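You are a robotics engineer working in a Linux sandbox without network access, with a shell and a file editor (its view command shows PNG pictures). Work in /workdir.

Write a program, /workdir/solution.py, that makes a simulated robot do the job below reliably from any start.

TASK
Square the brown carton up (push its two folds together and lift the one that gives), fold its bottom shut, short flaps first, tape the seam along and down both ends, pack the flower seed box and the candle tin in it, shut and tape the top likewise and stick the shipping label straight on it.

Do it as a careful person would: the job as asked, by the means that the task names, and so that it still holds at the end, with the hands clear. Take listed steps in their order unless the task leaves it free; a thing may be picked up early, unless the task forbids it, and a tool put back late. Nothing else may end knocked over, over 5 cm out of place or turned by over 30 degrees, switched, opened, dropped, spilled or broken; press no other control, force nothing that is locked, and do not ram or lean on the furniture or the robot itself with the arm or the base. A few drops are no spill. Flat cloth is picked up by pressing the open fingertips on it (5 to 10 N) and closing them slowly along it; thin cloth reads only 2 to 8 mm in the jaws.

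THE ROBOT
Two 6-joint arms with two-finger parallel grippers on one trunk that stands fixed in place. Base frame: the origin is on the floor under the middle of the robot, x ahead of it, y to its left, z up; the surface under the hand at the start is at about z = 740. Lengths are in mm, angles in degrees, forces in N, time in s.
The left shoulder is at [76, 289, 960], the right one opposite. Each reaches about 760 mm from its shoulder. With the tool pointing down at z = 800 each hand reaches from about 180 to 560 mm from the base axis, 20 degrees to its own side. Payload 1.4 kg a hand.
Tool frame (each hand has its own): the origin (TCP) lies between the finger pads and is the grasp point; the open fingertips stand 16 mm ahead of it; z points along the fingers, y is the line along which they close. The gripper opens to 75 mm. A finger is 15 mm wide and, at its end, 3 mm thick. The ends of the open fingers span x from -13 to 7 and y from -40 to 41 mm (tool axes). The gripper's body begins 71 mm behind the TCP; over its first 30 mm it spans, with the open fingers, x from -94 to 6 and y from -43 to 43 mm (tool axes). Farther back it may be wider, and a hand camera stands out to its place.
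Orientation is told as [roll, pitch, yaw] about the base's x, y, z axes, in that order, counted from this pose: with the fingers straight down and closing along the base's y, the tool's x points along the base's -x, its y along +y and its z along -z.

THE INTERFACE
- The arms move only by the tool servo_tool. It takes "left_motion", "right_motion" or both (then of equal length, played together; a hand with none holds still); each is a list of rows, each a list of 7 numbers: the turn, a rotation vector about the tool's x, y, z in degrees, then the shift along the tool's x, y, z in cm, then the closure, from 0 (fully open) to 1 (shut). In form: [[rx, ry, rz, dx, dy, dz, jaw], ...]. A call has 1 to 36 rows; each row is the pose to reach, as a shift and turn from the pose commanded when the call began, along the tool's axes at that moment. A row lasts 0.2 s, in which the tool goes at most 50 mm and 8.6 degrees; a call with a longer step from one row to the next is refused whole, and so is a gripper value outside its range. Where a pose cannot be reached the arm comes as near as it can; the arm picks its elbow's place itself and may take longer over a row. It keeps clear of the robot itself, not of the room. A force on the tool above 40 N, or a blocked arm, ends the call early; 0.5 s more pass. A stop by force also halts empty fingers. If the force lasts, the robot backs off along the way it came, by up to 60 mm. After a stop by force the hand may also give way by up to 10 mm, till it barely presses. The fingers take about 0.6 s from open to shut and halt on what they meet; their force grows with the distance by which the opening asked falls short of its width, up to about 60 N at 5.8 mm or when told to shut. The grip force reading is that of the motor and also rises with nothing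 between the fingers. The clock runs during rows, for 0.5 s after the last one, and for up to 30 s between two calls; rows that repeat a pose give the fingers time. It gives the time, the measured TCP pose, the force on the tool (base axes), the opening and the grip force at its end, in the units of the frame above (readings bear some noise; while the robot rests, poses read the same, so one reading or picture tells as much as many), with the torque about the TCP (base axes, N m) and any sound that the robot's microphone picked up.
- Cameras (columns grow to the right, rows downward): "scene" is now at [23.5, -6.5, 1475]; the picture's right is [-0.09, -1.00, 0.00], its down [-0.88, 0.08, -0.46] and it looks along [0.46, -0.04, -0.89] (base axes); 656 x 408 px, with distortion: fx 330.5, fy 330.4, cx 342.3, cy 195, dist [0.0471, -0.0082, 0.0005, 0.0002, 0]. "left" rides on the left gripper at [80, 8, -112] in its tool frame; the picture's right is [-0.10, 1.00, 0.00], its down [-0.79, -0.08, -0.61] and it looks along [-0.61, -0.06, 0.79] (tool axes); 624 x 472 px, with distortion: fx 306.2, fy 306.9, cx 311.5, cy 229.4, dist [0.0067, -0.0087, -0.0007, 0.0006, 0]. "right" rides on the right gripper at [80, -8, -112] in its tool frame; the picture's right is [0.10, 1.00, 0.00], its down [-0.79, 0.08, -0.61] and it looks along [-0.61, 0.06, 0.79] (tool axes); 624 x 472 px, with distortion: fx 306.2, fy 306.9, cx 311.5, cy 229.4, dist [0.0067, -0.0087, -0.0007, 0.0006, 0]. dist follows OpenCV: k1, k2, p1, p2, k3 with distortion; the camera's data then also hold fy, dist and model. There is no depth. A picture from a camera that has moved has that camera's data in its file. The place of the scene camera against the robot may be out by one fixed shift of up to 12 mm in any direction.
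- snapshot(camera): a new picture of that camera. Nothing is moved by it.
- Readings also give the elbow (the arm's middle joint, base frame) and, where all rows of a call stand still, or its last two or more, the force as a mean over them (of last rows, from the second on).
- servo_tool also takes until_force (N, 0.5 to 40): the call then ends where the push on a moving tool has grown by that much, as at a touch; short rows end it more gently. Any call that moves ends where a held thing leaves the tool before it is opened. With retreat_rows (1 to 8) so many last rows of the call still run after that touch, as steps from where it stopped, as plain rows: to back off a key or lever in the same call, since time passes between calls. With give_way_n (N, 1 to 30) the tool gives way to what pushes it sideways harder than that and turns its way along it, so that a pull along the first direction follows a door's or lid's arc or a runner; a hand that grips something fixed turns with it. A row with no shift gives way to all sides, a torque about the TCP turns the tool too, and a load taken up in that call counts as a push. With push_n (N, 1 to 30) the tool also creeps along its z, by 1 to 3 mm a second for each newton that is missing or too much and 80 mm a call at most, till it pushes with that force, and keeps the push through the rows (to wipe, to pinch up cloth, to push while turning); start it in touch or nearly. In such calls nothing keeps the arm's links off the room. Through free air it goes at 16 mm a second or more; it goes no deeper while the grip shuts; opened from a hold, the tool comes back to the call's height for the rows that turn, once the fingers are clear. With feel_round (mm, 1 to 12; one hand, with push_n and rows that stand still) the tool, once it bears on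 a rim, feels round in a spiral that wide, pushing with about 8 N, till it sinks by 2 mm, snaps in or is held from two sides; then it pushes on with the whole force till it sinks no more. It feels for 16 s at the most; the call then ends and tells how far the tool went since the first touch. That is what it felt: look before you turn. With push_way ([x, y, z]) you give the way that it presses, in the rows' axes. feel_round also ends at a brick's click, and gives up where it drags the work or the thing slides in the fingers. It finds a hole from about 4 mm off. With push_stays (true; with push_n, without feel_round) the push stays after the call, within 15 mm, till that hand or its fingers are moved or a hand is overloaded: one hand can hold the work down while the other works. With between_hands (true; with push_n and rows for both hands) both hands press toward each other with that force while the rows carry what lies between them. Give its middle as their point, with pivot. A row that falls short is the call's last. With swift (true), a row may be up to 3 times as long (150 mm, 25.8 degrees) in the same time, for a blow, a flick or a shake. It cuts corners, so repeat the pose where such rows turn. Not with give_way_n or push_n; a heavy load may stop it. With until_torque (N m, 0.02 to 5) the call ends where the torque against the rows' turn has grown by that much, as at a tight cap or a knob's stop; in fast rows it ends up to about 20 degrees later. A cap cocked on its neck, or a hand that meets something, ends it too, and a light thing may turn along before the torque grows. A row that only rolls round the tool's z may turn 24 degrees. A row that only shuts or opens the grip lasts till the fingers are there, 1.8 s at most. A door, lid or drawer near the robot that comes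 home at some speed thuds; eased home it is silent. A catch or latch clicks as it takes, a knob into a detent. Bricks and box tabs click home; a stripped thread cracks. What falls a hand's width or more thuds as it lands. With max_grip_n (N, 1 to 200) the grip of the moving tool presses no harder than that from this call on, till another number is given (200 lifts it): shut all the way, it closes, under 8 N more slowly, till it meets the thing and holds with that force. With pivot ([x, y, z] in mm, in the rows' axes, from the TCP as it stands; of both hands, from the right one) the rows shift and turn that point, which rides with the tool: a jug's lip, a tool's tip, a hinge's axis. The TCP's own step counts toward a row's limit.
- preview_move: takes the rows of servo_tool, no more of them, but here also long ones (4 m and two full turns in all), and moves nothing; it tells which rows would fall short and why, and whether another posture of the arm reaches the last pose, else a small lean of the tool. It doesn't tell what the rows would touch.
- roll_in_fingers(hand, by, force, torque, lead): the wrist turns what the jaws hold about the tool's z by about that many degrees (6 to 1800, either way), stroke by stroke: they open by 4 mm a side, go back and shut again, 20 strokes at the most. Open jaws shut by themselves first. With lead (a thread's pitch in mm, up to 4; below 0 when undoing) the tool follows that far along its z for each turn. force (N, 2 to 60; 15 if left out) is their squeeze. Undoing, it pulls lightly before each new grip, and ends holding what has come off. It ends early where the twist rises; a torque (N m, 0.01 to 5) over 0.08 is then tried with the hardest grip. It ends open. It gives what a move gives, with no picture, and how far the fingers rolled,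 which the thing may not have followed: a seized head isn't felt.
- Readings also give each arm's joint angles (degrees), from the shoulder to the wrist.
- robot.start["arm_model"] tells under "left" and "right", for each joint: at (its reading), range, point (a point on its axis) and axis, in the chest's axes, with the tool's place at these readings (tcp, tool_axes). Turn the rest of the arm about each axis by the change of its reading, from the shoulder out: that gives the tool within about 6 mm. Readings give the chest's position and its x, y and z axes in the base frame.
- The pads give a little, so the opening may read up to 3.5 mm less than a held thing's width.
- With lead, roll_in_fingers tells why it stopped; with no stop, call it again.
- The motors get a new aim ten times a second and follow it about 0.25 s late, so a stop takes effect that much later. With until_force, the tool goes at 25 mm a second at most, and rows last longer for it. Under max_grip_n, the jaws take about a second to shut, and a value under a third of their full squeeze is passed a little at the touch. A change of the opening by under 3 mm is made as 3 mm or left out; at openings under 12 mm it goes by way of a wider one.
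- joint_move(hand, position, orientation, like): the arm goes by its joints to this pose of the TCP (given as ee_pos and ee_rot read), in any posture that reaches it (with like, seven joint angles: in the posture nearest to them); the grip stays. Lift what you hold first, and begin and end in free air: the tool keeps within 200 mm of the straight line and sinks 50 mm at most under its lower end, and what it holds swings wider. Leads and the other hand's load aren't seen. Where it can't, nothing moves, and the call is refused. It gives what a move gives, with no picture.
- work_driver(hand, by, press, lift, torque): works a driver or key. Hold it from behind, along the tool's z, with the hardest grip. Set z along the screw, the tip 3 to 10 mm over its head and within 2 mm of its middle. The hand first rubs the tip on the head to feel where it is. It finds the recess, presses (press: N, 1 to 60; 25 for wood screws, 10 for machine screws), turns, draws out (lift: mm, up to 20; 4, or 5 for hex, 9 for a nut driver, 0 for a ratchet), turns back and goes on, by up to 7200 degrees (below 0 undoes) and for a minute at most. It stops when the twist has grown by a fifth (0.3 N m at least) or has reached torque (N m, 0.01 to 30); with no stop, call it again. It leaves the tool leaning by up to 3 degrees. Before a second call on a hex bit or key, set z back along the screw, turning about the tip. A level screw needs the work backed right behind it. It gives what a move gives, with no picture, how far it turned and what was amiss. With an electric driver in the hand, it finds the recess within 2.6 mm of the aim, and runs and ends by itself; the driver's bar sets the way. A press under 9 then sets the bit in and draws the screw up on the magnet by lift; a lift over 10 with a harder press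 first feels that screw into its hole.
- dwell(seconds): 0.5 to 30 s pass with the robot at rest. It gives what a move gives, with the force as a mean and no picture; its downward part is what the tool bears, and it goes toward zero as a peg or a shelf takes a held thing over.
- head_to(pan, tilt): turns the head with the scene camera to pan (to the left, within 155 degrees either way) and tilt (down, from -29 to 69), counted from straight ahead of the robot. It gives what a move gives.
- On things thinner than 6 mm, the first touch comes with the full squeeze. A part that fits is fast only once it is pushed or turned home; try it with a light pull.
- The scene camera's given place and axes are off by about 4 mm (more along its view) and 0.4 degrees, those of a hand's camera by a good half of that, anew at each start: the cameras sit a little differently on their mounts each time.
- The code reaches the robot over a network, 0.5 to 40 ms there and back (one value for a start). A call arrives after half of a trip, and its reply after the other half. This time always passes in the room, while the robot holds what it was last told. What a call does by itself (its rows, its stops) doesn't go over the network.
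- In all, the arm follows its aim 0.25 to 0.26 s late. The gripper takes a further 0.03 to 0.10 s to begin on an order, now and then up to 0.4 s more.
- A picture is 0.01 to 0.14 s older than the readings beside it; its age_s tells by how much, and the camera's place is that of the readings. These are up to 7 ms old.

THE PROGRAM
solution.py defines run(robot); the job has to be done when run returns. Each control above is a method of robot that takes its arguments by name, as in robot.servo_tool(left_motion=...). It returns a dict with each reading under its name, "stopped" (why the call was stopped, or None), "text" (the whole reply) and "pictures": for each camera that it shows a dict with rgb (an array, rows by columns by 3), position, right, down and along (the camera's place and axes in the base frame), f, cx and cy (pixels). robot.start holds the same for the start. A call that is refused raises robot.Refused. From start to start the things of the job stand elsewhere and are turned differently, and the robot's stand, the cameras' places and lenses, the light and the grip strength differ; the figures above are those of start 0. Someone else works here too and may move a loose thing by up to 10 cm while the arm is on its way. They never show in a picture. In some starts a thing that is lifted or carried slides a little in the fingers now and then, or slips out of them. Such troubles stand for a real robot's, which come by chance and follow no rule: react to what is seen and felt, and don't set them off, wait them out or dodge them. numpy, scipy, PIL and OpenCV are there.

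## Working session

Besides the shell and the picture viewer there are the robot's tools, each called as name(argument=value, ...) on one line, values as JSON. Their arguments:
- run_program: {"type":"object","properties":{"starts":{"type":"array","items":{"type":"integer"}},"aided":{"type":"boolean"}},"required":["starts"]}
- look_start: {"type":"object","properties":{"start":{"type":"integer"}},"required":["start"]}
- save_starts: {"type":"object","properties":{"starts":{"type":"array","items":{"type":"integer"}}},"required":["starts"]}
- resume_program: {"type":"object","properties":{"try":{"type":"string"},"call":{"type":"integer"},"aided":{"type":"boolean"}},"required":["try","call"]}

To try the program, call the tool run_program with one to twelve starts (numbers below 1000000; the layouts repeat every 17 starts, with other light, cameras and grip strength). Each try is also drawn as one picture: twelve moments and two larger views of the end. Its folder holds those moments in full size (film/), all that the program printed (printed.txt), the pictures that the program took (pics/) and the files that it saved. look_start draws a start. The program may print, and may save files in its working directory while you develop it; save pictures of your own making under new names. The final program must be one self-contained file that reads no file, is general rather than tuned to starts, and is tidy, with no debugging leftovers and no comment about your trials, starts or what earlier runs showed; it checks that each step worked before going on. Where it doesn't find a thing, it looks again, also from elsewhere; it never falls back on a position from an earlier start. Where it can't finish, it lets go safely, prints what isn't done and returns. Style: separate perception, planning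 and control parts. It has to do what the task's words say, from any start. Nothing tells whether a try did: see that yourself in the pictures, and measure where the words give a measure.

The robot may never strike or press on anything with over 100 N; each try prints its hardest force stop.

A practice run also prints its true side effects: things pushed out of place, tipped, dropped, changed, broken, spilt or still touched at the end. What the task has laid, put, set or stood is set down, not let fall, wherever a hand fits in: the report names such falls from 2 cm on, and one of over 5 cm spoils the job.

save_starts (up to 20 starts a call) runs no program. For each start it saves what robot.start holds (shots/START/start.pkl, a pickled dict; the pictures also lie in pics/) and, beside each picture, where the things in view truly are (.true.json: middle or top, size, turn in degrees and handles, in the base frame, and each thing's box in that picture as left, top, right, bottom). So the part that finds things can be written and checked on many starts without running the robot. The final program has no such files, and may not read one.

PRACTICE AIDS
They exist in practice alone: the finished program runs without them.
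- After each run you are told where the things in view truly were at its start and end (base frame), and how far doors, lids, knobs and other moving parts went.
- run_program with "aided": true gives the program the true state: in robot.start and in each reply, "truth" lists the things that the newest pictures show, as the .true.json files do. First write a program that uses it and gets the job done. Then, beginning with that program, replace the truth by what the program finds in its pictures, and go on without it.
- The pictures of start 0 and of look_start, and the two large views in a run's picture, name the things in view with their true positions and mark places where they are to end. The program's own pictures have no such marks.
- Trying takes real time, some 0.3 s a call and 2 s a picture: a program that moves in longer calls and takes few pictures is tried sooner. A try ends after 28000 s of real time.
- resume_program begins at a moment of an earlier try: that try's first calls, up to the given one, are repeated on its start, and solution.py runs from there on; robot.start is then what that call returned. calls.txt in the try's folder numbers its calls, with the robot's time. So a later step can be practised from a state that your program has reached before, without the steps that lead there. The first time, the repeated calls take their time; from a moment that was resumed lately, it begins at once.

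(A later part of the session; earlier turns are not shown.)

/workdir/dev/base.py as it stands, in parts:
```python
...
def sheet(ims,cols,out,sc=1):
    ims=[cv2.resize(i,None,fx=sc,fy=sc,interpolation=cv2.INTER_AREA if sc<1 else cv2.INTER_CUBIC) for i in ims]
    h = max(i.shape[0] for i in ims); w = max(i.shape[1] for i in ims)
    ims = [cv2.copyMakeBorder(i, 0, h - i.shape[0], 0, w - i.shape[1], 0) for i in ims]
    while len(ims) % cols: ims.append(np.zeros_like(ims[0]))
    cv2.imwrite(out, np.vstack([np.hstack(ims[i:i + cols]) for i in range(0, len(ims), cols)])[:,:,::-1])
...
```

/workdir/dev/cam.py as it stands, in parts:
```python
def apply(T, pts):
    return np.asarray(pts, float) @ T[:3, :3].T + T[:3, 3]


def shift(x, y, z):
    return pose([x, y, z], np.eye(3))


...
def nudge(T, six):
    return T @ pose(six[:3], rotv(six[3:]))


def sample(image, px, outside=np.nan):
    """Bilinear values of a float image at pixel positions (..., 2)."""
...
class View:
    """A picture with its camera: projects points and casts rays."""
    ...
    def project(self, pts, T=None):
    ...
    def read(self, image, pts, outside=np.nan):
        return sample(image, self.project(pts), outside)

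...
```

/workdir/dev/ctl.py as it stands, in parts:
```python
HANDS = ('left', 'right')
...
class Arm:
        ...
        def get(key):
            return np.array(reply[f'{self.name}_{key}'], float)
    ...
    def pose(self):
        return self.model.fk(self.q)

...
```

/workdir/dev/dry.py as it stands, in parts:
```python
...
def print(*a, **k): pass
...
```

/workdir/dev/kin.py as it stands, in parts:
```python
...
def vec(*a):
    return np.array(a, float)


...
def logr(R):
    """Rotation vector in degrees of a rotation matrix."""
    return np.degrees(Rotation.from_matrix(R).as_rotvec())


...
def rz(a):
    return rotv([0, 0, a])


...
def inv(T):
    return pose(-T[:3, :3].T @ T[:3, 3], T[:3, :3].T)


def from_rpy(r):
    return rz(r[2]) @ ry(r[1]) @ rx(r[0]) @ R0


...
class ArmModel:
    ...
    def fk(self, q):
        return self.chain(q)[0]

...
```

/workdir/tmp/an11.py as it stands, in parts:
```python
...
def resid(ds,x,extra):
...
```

View /workdir/tmp/a.png

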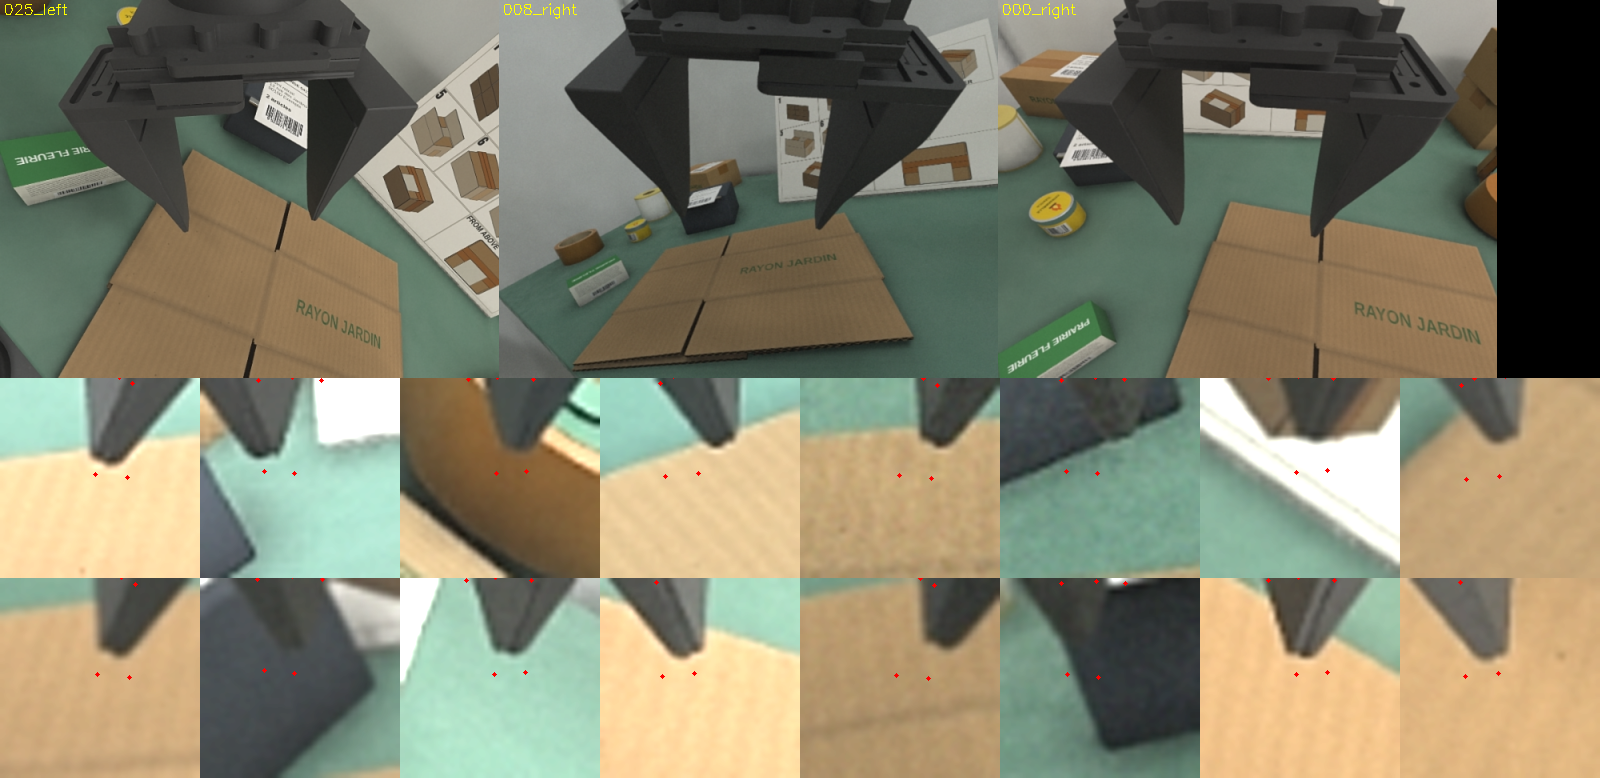

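```bash
cd /workdir; cat > tmp/an13.py <<'E'
exec(open('/workdir/tmp/an11.py').read().split('for extra in')[0])
def fingertips(views, TIP):
    v=views[0]; grey=np.sort([w.grey for w in views],0)[-2]
    out=[]
    for side in (-1,1):
        p=v.project(apply(v.tool,TIP*[1,side,1]),v.told)
        k=np.arange(-16,16.1,.25); g=np.stack(np.meshgrid(k,k),-1)+p
        patch=sample(grey,g); lo,hi=np.percentile(patch,(3,60))
        dark=patch<(lo+hi)/2
        n,lab=cv2.connectedComponents(dark.astype(np.uint8)); dark=lab==np.bincount(lab[-1][lab[-1]>0]).argmax()
        pts=g[dark]; pts=pts[np.argsort(pts[:,1],kind='stable')[:400]]
        out.append(pts.mean(0))
    return np.array(out)
rows=[]
for s in (0,1,3,5,6,9,10,14,15):
    log,r,th=pickle.load(open(f'/workdir/runs/007_start{s}/log.pkl','rb'))
    for h in HANDS:
        vs=[]
        for l in log:
            if l['h']==h:
                v=View(l['pic']); v.tool=pose(l['last'][h+'_ee_pos'],from_rpy(l['last'][h+'_ee_rot'])); vs.append(v)
        px=fingertips(vs,vec(3,39,14))
        ds=[d for d in D if d['s']==s and d['h']==h and d['g'][1]>-13.1 or (d['s']==s and d['h']==h and s in (0,6,9,10,14,15))]
        o=least_squares(lambda y:np.r_[np.concatenate(resid(ds,y*S,None)),y],np.zeros(21),loss='soft_l1'); x=o.x*S
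        mount=np.mean([inv(v.tool)@v.told for v in vs],0)
        f=lambda y:(vs[0].project(vec(3,39,14)*[[1,-1,1],[1,1,1]],nudge(mount,np.r_[y,0,0,0]))-px).ravel()
        m=least_squares(f,np.zeros(3))
        rows.append(np.r_[m.x,x[6:9],x[9:12]]); print(s,h[0],'tips',m.x,'res',m.fun,'carton',x[6:12],len(ds))
rows=np.array(rows); print(rows.mean(0),rows.std(0),(rows[:,:3]-rows[:,3:6]).std(0))
E
python3 tmp/an13.py
```

```text
0 l tips [ 2.6  1.3 -3.9] res [ 0.   0.3 -0.  -0.3] carton [  1.6   0.6 -10.5  -0.3   0.   -0. ] 7
0 r tips [-0.8  1.5  3.7] res [-0.   0.1  0.  -0.1] carton [ 2.6  2.3  0.8  0.1 -0.4 -0.3] 7
1 l tips [ 1.1  0.3 -1.7] res [ 0.   0.3 -0.  -0.3] carton [-0.5 -0.6  1.6  0.  -0.  -0. ] 2
1 r tips [ 2.5  0.5 -0.8] res [-0.   0.3  0.  -0.3] carton [ 3.3  0.3 -6.3 -0.2  0.  -0.1] 7
3 l tips [0.7 1.5 0.9] res [-0.  -0.2  0.   0.2] carton [ 0.2  1.  -7.9 -0.5  0.   0. ] 4
3 r tips [ 0.4  1.4 -0.3] res [-0.   0.5  0.  -0.5] carton [ 1.4  1.2 -3.9  0.  -0.1 -0.1] 7
5 l tips [ 0.2  2.  -1.4] res [-0.  -0.4  0.   0.4] carton [  0.6   3.5 -10.1  -0.1   0.1   0.1] 3
5 r tips [ 0.9 -0.5  8.2] res [-0.   0.4  0.  -0.4] carton [ 1.7 -0.5  2.9  0.  -0.1 -0.1] 7
6 l tips [1.5 3.8 3. ] res [-0.  -0.3  0.   0.3] carton [ 0.6  6.2 -7.4 -0.6  0.1  0. ] 7
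6 r tips [-1.7  4.   3.4] res [-0.   0.4  0.  -0.4] carton [-0.5  3.5 -3.8 -0.2 -0.3 -0.2] 7
9 l tips [ 2.6  1.6 -0.6] res [-0.  -0.2  0.   0.2] carton [ 0.1  4.1 -7.1  0.2  0.2  0.2] 7
9 r tips [-0.2  4.   0.5] res [ 0.  -0.4 -0.   0.4] carton [ 0.4  4.3 -1.9  0.2 -0.1 -0.1] 7
10 l tips [ 0.3 -0.3  0.4] res [-0.  -0.4  0.   0.4] carton [-1.   1.4 -6.6 -0.1 -0.1 -0. ] 7
10 r tips [-1.6  3.5  9.4] res [ 0.  -0.1 -0.   0.1] carton [-1.4  3.8  2.4 -0.2 -0.2 -0.1] 7
14 l tips [0.8 0.8 1.8] res [-0.1 -0.6  0.1  0.6] carton [-0.9  1.9 -2.3  0.4  0.1  0.2] 7
14 r tips [-0.4  3.1  1.6] res [-0.   0.1  0.  -0.1] carton [-0.9  1.5 -0.7 -0.1  0.1  0.1] 7
15 l tips [ 0.6  2.2 -0.3] res [ 0.   0.4 -0.  -0.4] carton [-1.   0.1 -3.  -0.   0.   0. ] 7
15 r tips [1.2 1.8 4.7] res [-0.   0.2  0.  -0.2] carton [ 2.7  3.6 -1.2  0.3 -0.1 -0.2] 7
[ 0.6  1.8  1.6  0.5  2.1 -3.6 -0.1 -0.  -0. ] [1.2 1.4 3.3 1.4 1.8 4.  0.3 0.1 0.1] [1.4 1.3 3.1]
```

```bash
cd /workdir; cat > tmp/an14.py <<'E'
import io,contextlib,copy
with contextlib.redirect_stdout(io.StringIO()): exec(open('/workdir/tmp/an13.py').read())
TM=(rows[:,:3]-rows[:,:3].mean(0)); keys=[(s,h) for s in (0,1,3,5,6,9,10,14,15) for h in HANDS]
def res2(ds,x,G,tm):
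    out=[]; h=ds[0]['h']; m=copy.copy(M[h]); sg=1 if h=='left' else -1
    m.foot=m.foot+G[0:3]*[1,sg,1]; m.upper+=G[3]; m.fore+=G[4]
    for d in ds:
        q=d['q']+x[:6]+G[8:13]@np.eye(6)[1:]*d['g']/vec(1,10,10,1,1,1)+G[13:18]@np.eye(6)[1:]*np.tanh(d['g']/0.1)+G[18:24]*np.sign(d['mv'])
        cam=nudge(m.fk(q)@shift(*G[5:8])@d['mount'],x[6:12])
        c=shift(450,-200,0); cam=c@pose([x[12],x[13],0],rz(x[14]))@inv(c)@cam
        E=inv(d['cam'])@cam
        out.append(d['W']@np.r_[E[:3,3],logr(E[:3,:3])])
    out.append((x[6:9]+[x[10]*2.6,-x[9]*2.6,0]-tm)/[.4,.4,1.2])
    return np.concatenate(out)
DS=[[d for d in D if (d['s'],d['h'])==k and d['g'][1]>-13.1] for k in keys]
S2=S[:15]; names='bx by bz up fo tx ty tz s2 s3 s4 s5 s6 p2 p3 p4 p5 p6 l1 l2 l3 l4 l5 l6'.split()
# linearise
Js=[]
for ds,tm in zip(DS,TM):
    if not ds: continue
    o=least_squares(lambda y:np.r_[res2(ds,y*S2,np.zeros(24),tm),y],np.zeros(15)); r0=o.fun
    JG=np.array([(np.r_[res2(ds,o.x*S2,0.01*e,tm),o.x]-r0)/0.01 for e in np.eye(24)]).T
    Pm=np.eye(len(r0))-o.jac@np.linalg.pinv(o.jac); Js.append((Pm@r0,Pm@JG,len(ds)))
r=np.concatenate([j[0] for j in Js]); J=np.vstack([j[1] for j in Js]); print('chi',r@r,'dof',sum(6*j[2]+3 for j in Js))
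use=[]
for it in range(7):
    best=min((np.sum((r+J[:,use+[i]]@np.linalg.lstsq(J[:,use+[i]],-r,rcond=None)[0])**2),i) for i in range(24) if i not in use); use.append(best[1])
    print(round(best[0]),dict(zip([names[i] for i in use],np.linalg.lstsq(J[:,use],-r,rcond=None)[0].round(2).tolist())))
E
python3 tmp/an14.py
```

```text
chi 2196.09338300213 dof 678
2011 {'tz': -3.96}
1855 {'tz': -4.42, 'l1': -0.1}
1736 {'tz': -5.56, 'l1': -0.09, 's5': 1.04}
1618 {'tz': -5.12, 'l1': -0.09, 's5': 1.18, 'bx': -4.2}
1531 {'tz': -5.03, 'l1': -0.07, 's5': 1.26, 'bx': -3.88, 'p6': -0.62}
1495 {'tz': -4.8, 'l1': -0.08, 's5': 1.48, 'bx': -5.35, 'p6': -0.59, 'fo': 1.55}
1454 {'tz': -2.23, 'l1': -0.08, 's5': 1.23, 'bx': -7.2, 'p6': -0.56, 'fo': 2.37, 'up': 2.27}
```

```bash
cd /workdir
cat > tmp/an15.py <<'E'
exec(open('/workdir/dev/base.py').read())
def chroma(v):
    L=np.log(v.smooth+4); c=np.stack([L[...,0]-L[...,1],L[...,2]-L[...,1],L[...,1]],-1)
    m=(c[...,0]<-0.15)&(c[...,2]>3.8); t=np.median(c[m],0); return c-t,t
ims=[];pts={}
for s in (0,1,3,5,6,9,10,14,15):
    log,r,th=pickle.load(open(f'/workdir/runs/007_start{s}/log.pkl','rb'))
    v=View(r['pictures']['scene']); c,t=chroma(v); print(s,t, chroma(View(log[1]['pic']))[1],chroma(View(log[8]['pic']))[1])
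    if s in (0,14):
        ims+= [np.clip(np.stack([c[...,k]*a+128]*3,-1),0,255).astype(np.uint8)[30:380,40:620] for k,a in ((0,130),(1,130),(2,110))]
sheet(ims,3,'/workdir/tmp/a.png')
v=View(pickle.load(open(f'/workdir/runs/007_start0/log.pkl','rb'))[1]['pictures']['scene']); c,t=chroma(v)
for n,(x,y) in dict(card=(370,245),table=(180,300),tfar=(400,140),box=(305,315),tin=(257,284),label=(237,205),feeder=(255,215),handle=(535,240),ring=(478,200),core=(500,203),poster=(370,125),wall=(100,60),lroll=(110,210),robot=(500,350),shelf=(300,380),parcel=(470,100)).items(): print(n,c[y,x],end='; ')
E
python3 tmp/an15.py
```

```text
0 [-0.23 -0.12  4.57] [-0.24 -0.09  4.96] [-0.29 -0.08  4.89]
1 [-0.22 -0.12  4.61] [-0.27 -0.13  4.61] [-0.25 -0.12  4.69]
3 [-0.21 -0.13  4.55] [-0.24 -0.12  4.72] [-0.24 -0.12  4.83]
5 [-0.22 -0.15  4.77] [-0.26 -0.13  4.62] [-0.22 -0.15  4.75]
6 [-0.27 -0.09  4.57] [-0.28 -0.09  4.61] [-0.25 -0.1   4.72]
9 [-0.29 -0.1   4.61] [-0.24 -0.13  4.8 ] [-0.24 -0.13  4.64]
10 [-0.2  -0.14  4.82] [-0.22 -0.14  4.77] [-0.25 -0.1   4.89]
14 [-0.25 -0.11  4.47] [-0.24 -0.13  4.65] [-0.18 -0.16  4.44]
15 [-0.21 -0.15  4.47] [-0.21 -0.15  4.72] [-0.21 -0.14  4.66]
card [ 0.45 -0.17  0.02]; table [-0.04 -0.01  0.02]; tfar [-0.03 -0.01  0.08]; box [-0.18 -0.24  0.12]; tin [ 0.37 -1.02  0.51]; label [0.25 0.11 0.67]; feeder [ 0.15  0.14 -0.64]; handle [-0.12 -0.15 -0.57]; ring [ 0.58 -0.42  0.02]; core [-0.17 -0.14  0.04]; poster [0.24 0.06 0.57]; wall [0.23 0.09 0.39]; lroll [ 0.32 -0.37  0.49]; robot [ 0.26  0.1  -0.78]; shelf [ 0.23  0.11 -0.52]; parcel [ 0.44 -0.27 -0.13]; 
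```

View /workdir/tmp/a.png

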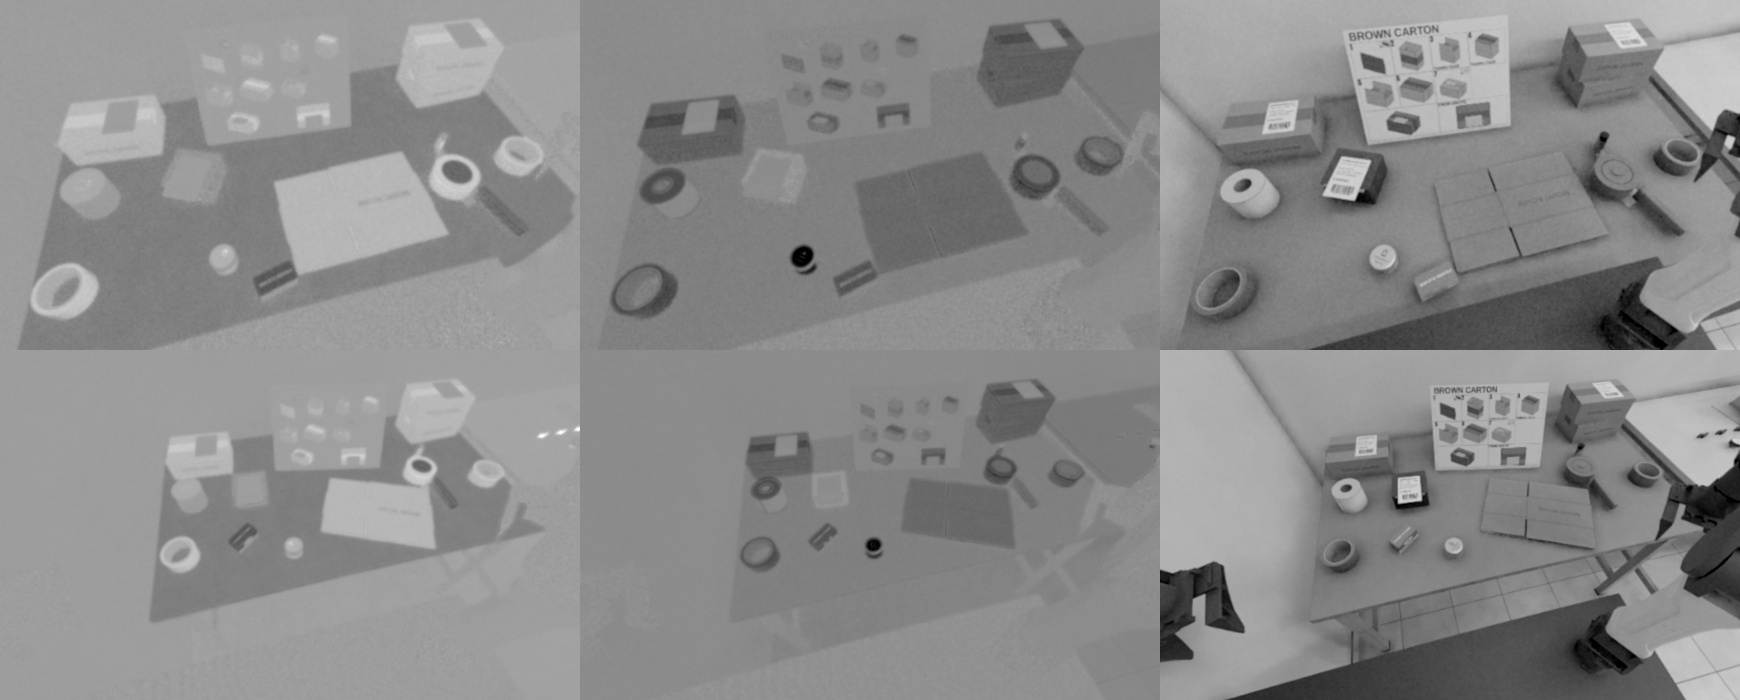

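```bash
cd /workdir/dev; for i in 14 18 21 24 25 26 27; do echo "# $i"; awk '/^def run/,0' exp$i.py | grep -v "^def run" | cut -c1-260; done; python3 - <<'E'
import pickle
L=pickle.load(open('/workdir/tmp/lay.pkl','rb'))
print(type(L), len(L))
for s in range(17):
    t=L[s]; f=lambda n:(tuple(int(x) for x in t[n]['centre'][:2])+(int(t[n]['yaw']),)) if n in t else None
    print(s,*[f(n) for n in ('brown carton','flower seed box','candle tin','shipping label')])
print(set(k for s in range(17) for k in L[s] if 'carton' not in k))
E
```

```text
# 14
    g = devrig(robot, 15)
    g.robot.head_to(pan=-14, tilt=58)
    drag(g, flat_pose(370, -47, -65.6), flat_pose(400, -130, -90))
    _, c, a = truth(g)
    square(g, flat_pose(*c['centre'][:2], c['yaw']))
# 18
    g = devrig(robot, 15)
    stand_up(g, flat_pose(402, -125, 3), (-51, 155), 127, flat_pose(390, -140, 0))
    snap(g, 'right')
    T = g.right.goal
    c = vec(390, -140, 0)
    for a0 in (0, 30, 60):
        g.play(dict(right=[pose(c + (a / 90) * vec(20, 0, 0), rz(-a)) @ shift(*-c) @ T for a in np.linspace(a0, a0 + 30, 7)[1:]])); tips(g, 'yaw', np.eye(4), ['right']); print(g.right.q)
    g.jaws(right=30); g.move(right=shift(-10, 0, 50) @ g.right.goal); tips(g, 'off', hands=[])
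# 21
    g = devrig(robot, 15)
    g.move(left=P(300, 200, 950))
    sign = 1
    for name, z, x, gap in (('straight', (0.05, 0, -1), -X, 0), ('x20', (0.15, 0.36, -1), -X, 0), ('x45', (0.25, 1, -1), -X, 0), ('flat25', (0.47, 0, -1), -X, 0), ('flat45', (1, 0, -1), -X, 0),
                            ('bulge25', (0.2, 0.47, -1), Y, 0), ('open flat40', (0.84, 0, -1), -X, 60), ('open bulge25', (0.2, 0.47, -1), Y, 60), ('open straight', (0.05, 0, -1), -X, 60)):
        c0 = np.array(truth(g)[1]['centre'])
        def T(dy, h): return tip(np.eye(4), (c0[0], c0[1] - 60 + dy, 740 + h), z, x)
        g.move(right=T(0, 40), gaps=dict(right=gap)); g.move(right=T(0, 16)); g.move(right=T(0, 9), rows=4, push=dict(right=-5 * Z))
        p0 = g.right.pose[:3, 3]; f0 = g.right.force
        g.move(right=T(sign * 40, 9), rows=6)
        print(name, 'tip', g.right.pose[:3, 3] - p0, 'F', f0, g.right.force, 'carton', np.array(truth(g)[1]['centre']) - c0)
        g.move(right=T(sign * 35, 40), push=dict(right=0 * Z))
        sign = -sign
# 24
    g = devrig(robot, 15); CARRIED['right'] = list(GUN)
    K = flat_pose(401.5, -124.5, -1); top = 179
    def say(t): print(t, apply(inv(K) @ g.right.pose, g.right.point).round(), (g.right.force + 4.3 * Z).round())
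    g.move(right=gun(K, 125, top - 50, 76), rows=4, push=dict(right=-4 * X)); say('on')
    g.move(right=gun(K, 125, top - 25, 76), step=8); say('up')
    g.move(right=gun(K, 125, top, 76), step=8); say('up')
    for a in (30, 60, 90):
        s, c = sc(a); g.move(right=gun(K, 113 + 12 * c, top + 12 * s, 76), rows=2, push=dict(right=-4 * vec(c, 0, s))); say(a)
    for x in (80, 60, 40):
        g.move(right=gun(K, x, top + 12, 76), step=10); say('top')
    g.move(left=straddle(K, -30, top + 8), rows=4, push=dict(left=0 * Z)); say('eased')
    g.move(left=straddle(K, -50, top + 60), step=10)
    goto(g, 'left', look('left', apply(K, (80, 0, top)), 230, 100, 40), carton_block(K, top + 30)); snap(g, 'left')
    for x, b in ((20, 72), (0, 67), (-30, 60), (-60, 56)):
        g.move(right=gun(K, x, top + 12, b), step=10); say('top')
    snap(g, 'left')
# 25
    g = devrig(robot, 15); CARRIED['right'] = list(GUN)
    K = flat_pose(401.5, -124.5, -1); top = 179
    r = Roll(g, K)
    r.go(125, top - 50, 76, (-4, 0, 0), rows=4)
    for z in (40, 30, 20): r.go(125, top - z, 76, (-4, 0, 0))
    r.go(130, top - 15, 76, rows=4); r.go(130, top + 16, 74); r.go(104, top + 16, 72); print()
    r.go(104, top + 10, 72, (0, 0, -4), rows=4)
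    for x in (92, 80, 68, 56): r.go(x, top + 10, 72, (-1, 0, -4))
    g.move(left=straddle(K, -30, top + 8), rows=4, push=dict(left=0 * Z))
    g.move(left=straddle(K, -50, top + 60), step=10)
    goto(g, 'left', look('left', apply(K, (60, 0, top)), 230, 100, 45), carton_block(K, top + 30)); snap(g, 'left'); print()
    for x, b in ((48, 68), (40, 64), (32, 60), (24, 56)): r.go(x, top + 10, b, (-1, 0, -4))
    print()
    for x in (16, 8, 0, -8, -16, -24, -32): r.go(x, top + 10, 56, (-1, 0, -4), y=-16)
    snap(g, 'left'); print()
    r.go(-32, top + 20, 56, rows=3); r.side = 0; r.go(10, top + 20, 56); r.go(10, top + 10, 56, (0, 0, -4), rows=4)
    for x in (2, -6, -14, -22, -30): r.go(x, top + 10, 56, (-1, 0, -4))
    print()
    for x in (-38, -46, -54, -62, -70): r.go(x, top + 10, 56, (-1, 0, -4), y=12)
    snap(g, 'left')
# 26
    g = devrig(robot, 15); CARRIED['right'] = list(GUN)
    K = flat_pose(401.5, -124.5, -1); top = 179
    tape2(g, K, top)
    put_gun(g, flat_pose(460, -531, -11), carton_block(K, top)); snap(g)
    tumble(g, K)
# 27
    g = devrig(robot, 15)
    K = flat_pose(419, -128.5, 0); top = 179
    tumble(g, K)
    g.move(left=P(330, 150, 1050, 0, -20, -20))
    r, c, a = truth(g); print([(t['name'][13:], t.get('centre'), t.get('yaw')) for t in r if 'wall' in t['name'] or t['name'] == 'brown carton'])
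    K = flat_pose(c['centre'][0] - 36, c['centre'][1] - 77, 0)
    right_up(g, K, flat_pose(410, -130, 0))
<class 'dict'> 17
0 None None None None
1 None None None None
2 None None None None
3 None None None None
4 None None None None
5 None None None None
6 None None None None
7 None None None None
8 None None None None
9 None None None None
10 None None None None
11 None None None None
12 None None None None
13 None None None None
14 None None None None
15 None None None None
16 None None None NoneTraceback (most recent call last):
  File "<stdin>", line 7, in <module>
TypeError: unhashable type: 'dict'
```

```bash
cd /workdir; python3 - <<'E'
import pickle
L=pickle.load(open('/workdir/tmp/lay.pkl','rb'))
for s in range(17):
    t={x['name']:x for x in L[s]}; f=lambda n:' '.join(str(int(x)) for x in (*t[n]['centre'][:2],t[n]['yaw']))+' |' if n in t else '- |'
    print(s,'|',*[f(n) for n in ('brown carton','flower seed box','candle tin','shipping label')])
print(set(k['name'] for s in range(17) for k in L[s] if 'carton' not in k['name']))
E
for r in 035 036 037 038 039 040 041 042 043 044 045 046; do grep -hE "^\s+(K = |fold\(|turn\(|take_gun|tape\()" runs/${r}_start15/solution.py | tail -5 | cut -c1-150 | sed "s/^/$r/"; done | sort -u -k2 | sort | tail -14; cat runs/043_start15/printed.txt | cut -c1-200 | tail -22
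```

```text
0 | 381 -168 -89 | 248 -14 103 | 320 88 -126 | 522 143 -114 |
1 | 474 -265 -75 | 502 -58 -146 | 560 66 85 | 673 47 -116 |
2 | 465 -229 -93 | 363 52 -86 | 465 140 -118 | 617 58 -114 |
3 | 471 -235 -85 | 350 -44 -15 | 468 21 -20 | 577 -19 -89 |
4 | 399 -160 -95 | 315 69 167 | 388 217 12 | 567 91 -122 |
5 | 475 -182 -65 | 421 6 166 | 580 129 157 | 657 -62 -60 |
6 | - | 256 -60 -85 | 313 134 113 | 433 127 -54 |
7 | 439 -166 -104 | 393 54 -5 | 365 161 73 | 621 59 -82 |
8 | 419 -165 -86 | 402 94 97 | 396 254 -19 | 572 125 -81 |
9 | - | 461 -54 169 | 391 61 -118 | 595 63 -113 |
10 | 335 -187 -99 | 255 47 131 | 417 144 163 | 525 116 -76 |
11 | 413 -253 -72 | 419 -30 -161 | 368 119 -63 | 528 145 -112 |
12 | 445 -132 -78 | 276 130 114 | 300 231 -129 | 593 71 -86 |
13 | 389 -217 -100 | 335 -7 78 | 301 100 -118 | 536 24 -104 |
14 | - | 502 65 -51 | 425 -84 -43 | 657 19 -95 |
15 | 369 -47 -66 | 374 279 -20 | 447 159 -176 | 537 191 -100 |
16 | 395 -209 -89 | 259 -55 -117 | 320 46 178 | 542 20 -58 |
{'flower seed box', 'candle tin', 'leaflet', 'label feeder', 'spare tape roll', 'shipping label', 'spare printer roll'}
035    fold(g, K, 75, 177, 44, 92, 6, 30, (38, 10), 10)
035    turn(g, K, flat_pose(410, -140, -90), 76.5, 177)
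036    fold(g, K, 110, 174, 50, 120, 4, 25, (40, 40), 10)
036    turn(g, K, flat_pose(410, -130, -90), 76.5, 177)
038    K = K @ shift(0, 76.5, 0) if not w else flat_pose(*((np.array(w[0]) + c['centre'])[:2] / 2), c['yaw'])
038    K = flat_pose(*c['centre'][:2], c['yaw'])
038    K = flat_pose(399.5, -114.5, 0)
040    fold(g, K, 110, 174, 50, 142, 4, 25, (40, 40), 30)
041    fold(g, K, 110, 174, 50, 162, 4, 25, (40, 10), 5)
041    fold(g, K, 75, 177, 44, 92, 6, 30, (38, 10), 3)
042    fold(g, K, 110, 174, 158, 4)
042    fold(g, K, 75, 177, 88, 6)
044    K = flat_pose(401.5, -125.5, -1); top = 179
044    take_gun(g, flat_pose(460, -531, -11), carton_block(K))
140 True l [-1. -2.  2.] P[ 1.  1. -4.] r [-1.  0. -2.] P[ 1. -3. -4.]  [] BT=2 LB=137 Lw=87 RB=128 carton [318, -118, 866] y-95 t90;
158 True l [-2.  3. -2.] P[ 0.  2. -4.] r [-1. -0. -1.] P[ 1. -5. -3.]  [] BT=2 LB=145 Lw=87 RB=144 carton [319, -120, 866] y-95 t90;
held  [] BT=2 LB=146 Lw=87 RB=144 carton [319, -120, 866] y-95 t90;
up  [] LB=94 Lw=87 RB=94 carton [316, -115, 866] y-95 t90;
[ 38.8  21.   81.3  55.  107.   35.3] 3.0
turned  [] LB=88 Lw=88 RB=87 carton [406, -48, 866] y179 t90;
[ 402.  -124.5  740. ] -1.0000000000000029
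10 False l [ 1.  4. -2.] P[ 1. -5. -3.] r [ 0. -4. -2.] P[ 0.  3. -2.]  [] BB=13 FB=14 LB=88 Lw=88 RB=88 carton [406, -48, 866] y179 t90;
20 True l [ 0. -3. -1.] P[ 1. -5. -5.] r [-1.  3. -0.] P[ 1.  4. -4.]  [] BB=16 FB=17 LB=88 Lw=88 RB=88 carton [406, -48, 866] y179 t90;
35 False l [-1. -3.  7.] P[-0. -5. -4.] r [-1.  1.  2.] P[ 0.  5. -5.]  [] BB=34 FB=37 LB=88 Lw=88 RB=88 carton [406, -48, 866] y179 t90;
50 True l [-1. -3.  2.] P[-0. -5. -6.] r [-1. -1.  0.] P[ 0.  3. -5.]  [] BB=49 FB=50 LB=89 Lw=88 RB=89 carton [406, -48, 866] y179 t90;
65 True l [-1. -1.  0.] P[ 0. -3. -7.] r [-0. -3. -2.] P[ 0.  2. -6.]  [] BB=62 FB=66 LB=89 Lw=88 RB=89 carton [406, -49, 866] y179 t90;
88 True l [-0.  1.  2.] P[-1.  0. -6.] r [-0. -3. -1.] P[ 0. -1. -7.]  [] BB=84 FB=90 LB=90 Lw=88 RB=90 carton [406, -49, 866] y179 t90;
held  [] BB=86 FB=90 LB=90 Lw=88 RB=90 carton [405, -49, 866] y179 t90;
up  [] BB=49 FB=53 LB=89 Lw=88 RB=89 carton [406, -49, 866] y179 t90;
[[  -1.    -0.     0.   401.5]
 [   0.    -1.     0.  -125.5]
 [   0.     0.     1.   740. ]
 [   0.     0.     0.     1. ]]
```

```bash
cd /workdir; python3 - <<'E'
import pickle,json,glob
L=pickle.load(open('/workdir/tmp/lay.pkl','rb'))
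for s in (0,3,15):
    print([ (x['name'],x['centre'],x['size'],x['yaw'],x.get('tilt')) for x in L[s] if x['name'] in ('leaflet','label feeder','shipping label','spare printer roll')])
for r in ('026','032','043','056','057','058','060'): print(r,[f.split('/')[-1][:3] for f in sorted(glob.glob(f'runs/{r}_start15/pics/*scene.png'))][-12:], len(glob.glob(f'runs/{r}_start15/pics/*true*')))
E
python3 - <<'E'
exec(open('/workdir/dev/base.py').read())
r=pickle.load(open('/workdir/shots/0/start.pkl','rb'))
print([k for k in r]); print(r['pictures']['scene'].keys())
E
tail -30 runs/058_start15/printed.txt | cut -c1-170 | tail -4; grep -h "fall short" runs/*/printed.txt | sort | uniq | cut -c1-260 | head -5; grep -h "STOP" runs/*/printed.txt | cut -c1-90 | sed 's/[0-9]\+/N/g' | sort | uniq -c | head
```

```text
[('shipping label', [522.0, 143.0, 815.0], [76.0, 114.0, 0.0], -114.0, 0), ('label feeder', [546.0, 132.0, 777.0], [120.0, 118.0, 75.0], -114.0, 0), ('spare printer roll', [555.0, 375.0, 780.0], [92.0, 92.0, 80.0], -90.0, 0)]
[('shipping label', [577.0, -19.0, 815.0], [76.0, 114.0, 0.0], -89.0, 0), ('spare printer roll', [605.0, 275.0, 780.0], [92.0, 92.0, 80.0], -90.0, 0), ('label feeder', [603.0, -19.0, 777.0], [120.0, 118.0, 75.0], -89.0, 0)]
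[('shipping label', [537.0, 191.0, 815.0], [76.0, 114.0, 0.0], -100.0, 0), ('label feeder', [563.0, 186.0, 777.0], [120.0, 118.0, 75.0], -100.0, 0), ('spare printer roll', [605.0, 375.0, 780.0], [92.0, 92.0, 80.0], -90.0, 0)]
026 ['027', '033', '035', '037', '043', '044', '051', '054', '056', '058', '060', '063'] 0
032 ['069', '073', '080', '082', '084', '086', '088', '092'] 0
043 ['165', '186', '187', '213', '218', '227', '232', '235', '240', '242', '247', '248'] 0
056 ['425', '438', '443', '446', '449', '452', '455', '458', '461', '464', '471'] 0
057 ['459', '462', '465', '472', '475', '490', '493', '496', '499', '502', '505', '510'] 0
058 ['515', '532', '560', '563', '566', '569', '576', '600', '603', '606', '609', '616'] 0
060 ['498'] 0
['stopped', 'text', 'time_s', 'left_ee_pos', 'left_ee_rot', 'left_force', 'left_wrist_torque', 'left_grip_width', 'left_grip_force', 'left_joint angles', 'left_elbow', 'right_ee_pos', 'right_ee_rot', 'right_force', 'right_wrist_torque', 'right_grip_width', 'right_grip_force', 'right_joint angles', 'right_elbow', 'chest position', 'chest axes', 'head pan, tilt', 'pictures', 'arm_model']
dict_keys(['position', 'right', 'down', 'along', 'f', 'cx', 'cy', 'fy', 'dist', 'model', 'age_s', 'rgb'])
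(38, 0, 110, 24, 2) [ 1.1  2.7 -3.1] [-0.5  0.4 -0.3]  [] BB=90 FB=90 LB=90 Lw=88 RB=90 box [430, -92, 766] y-90 t4; carton [470, -72, 792] y-94 t90; tin [453, 164, 761] 
(38, -6, 85, 22, 0) [ 1.9  1.4 -2.4] [0.3 1.1 0.3]  [] BB=90 FB=90 LB=90 Lw=88 RB=90 box [430, -92, 766] y-90 t4; carton [470, -72, 792] y-94 t90;
(36, -16, 43, 20, -2) [ 2.6  0.  -2. ] [-0.1 -0.5  1.1]  [] BB=90 FB=90 LB=90 Lw=88 RB=90 box [430, -92, 766] y-90 t4; carton [470, -72, 792] y-94 t90;
  [] BB=90 FB=90 LB=90 Lw=88 RB=90 box [423, -92, 766] y-89 t4; carton [461, -72, 792] y-93 t90; tin [453, 164, 761] y-176 t0;
 104 -3 186 s2 R | 88 1 187 s1 R | 76 1 187 s0 R | 63 1 187 s0 R | 51 0 187 s-0  |SHORT left hand would fall short: row 17 (row 17: the arm would meet the other arm; short by 24.0 mm and 4.0 degrees; no clear posture reaches the last pose from here; it does wi
PRE left hand would fall short: row 8, 9, 10 (row 8: the arm would meet the other arm; short by 19.0 mm and 1.0 degrees; no clear posture reaches the last pose from here; it does with the tool turned by [-24.0, -6.0, -16.0] degrees about the base axes) ['stopp
SHORT left hand would fall short: row 1 (row 1: the arm would meet the robot's body; short by 30.0 mm and 4.0 degrees; no clear posture reaches the last pose from here; it does with the tool turned by [-8.0
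SHORT left hand would fall short: row 1, 2, 3, 4 (row 1: the arm would meet the other arm; short by 31.0 mm and 5.0 degrees; another posture of the arm reaches the last pose)
SHORT left hand would fall short: row 1, 2, 3, 4, 5, 6 (row 1: the arm would meet the other arm; short by 17.0 mm and 1.0 degrees; no clear posture reaches the last pose from here; it does with the tool tur
      1 N N table [-N.N   -N.N    N.N] N.N [N.N  -N.N  -N.N] N.N dz N.N dz N.N u -N.N N
      1 STOP stopped in row N (left hand): the arm was blocked (hand on something outside); the co
      1 STOP stopped in row N (left hand): the force on the tool changed by as much as was asked;
      1 STOP stopped in row N (left hand): the force on the tool changed by as much as was asked; 
      5 STOP stopped in row N (left hand): the held thing left the tool; the commanded pose is now
      1 STOP stopped in row N (right hand): the force on the tool passed its limit at N N (the re
      4 STOP stopped in row N (right hand): the held thing left the tool; the commanded pose is no
```

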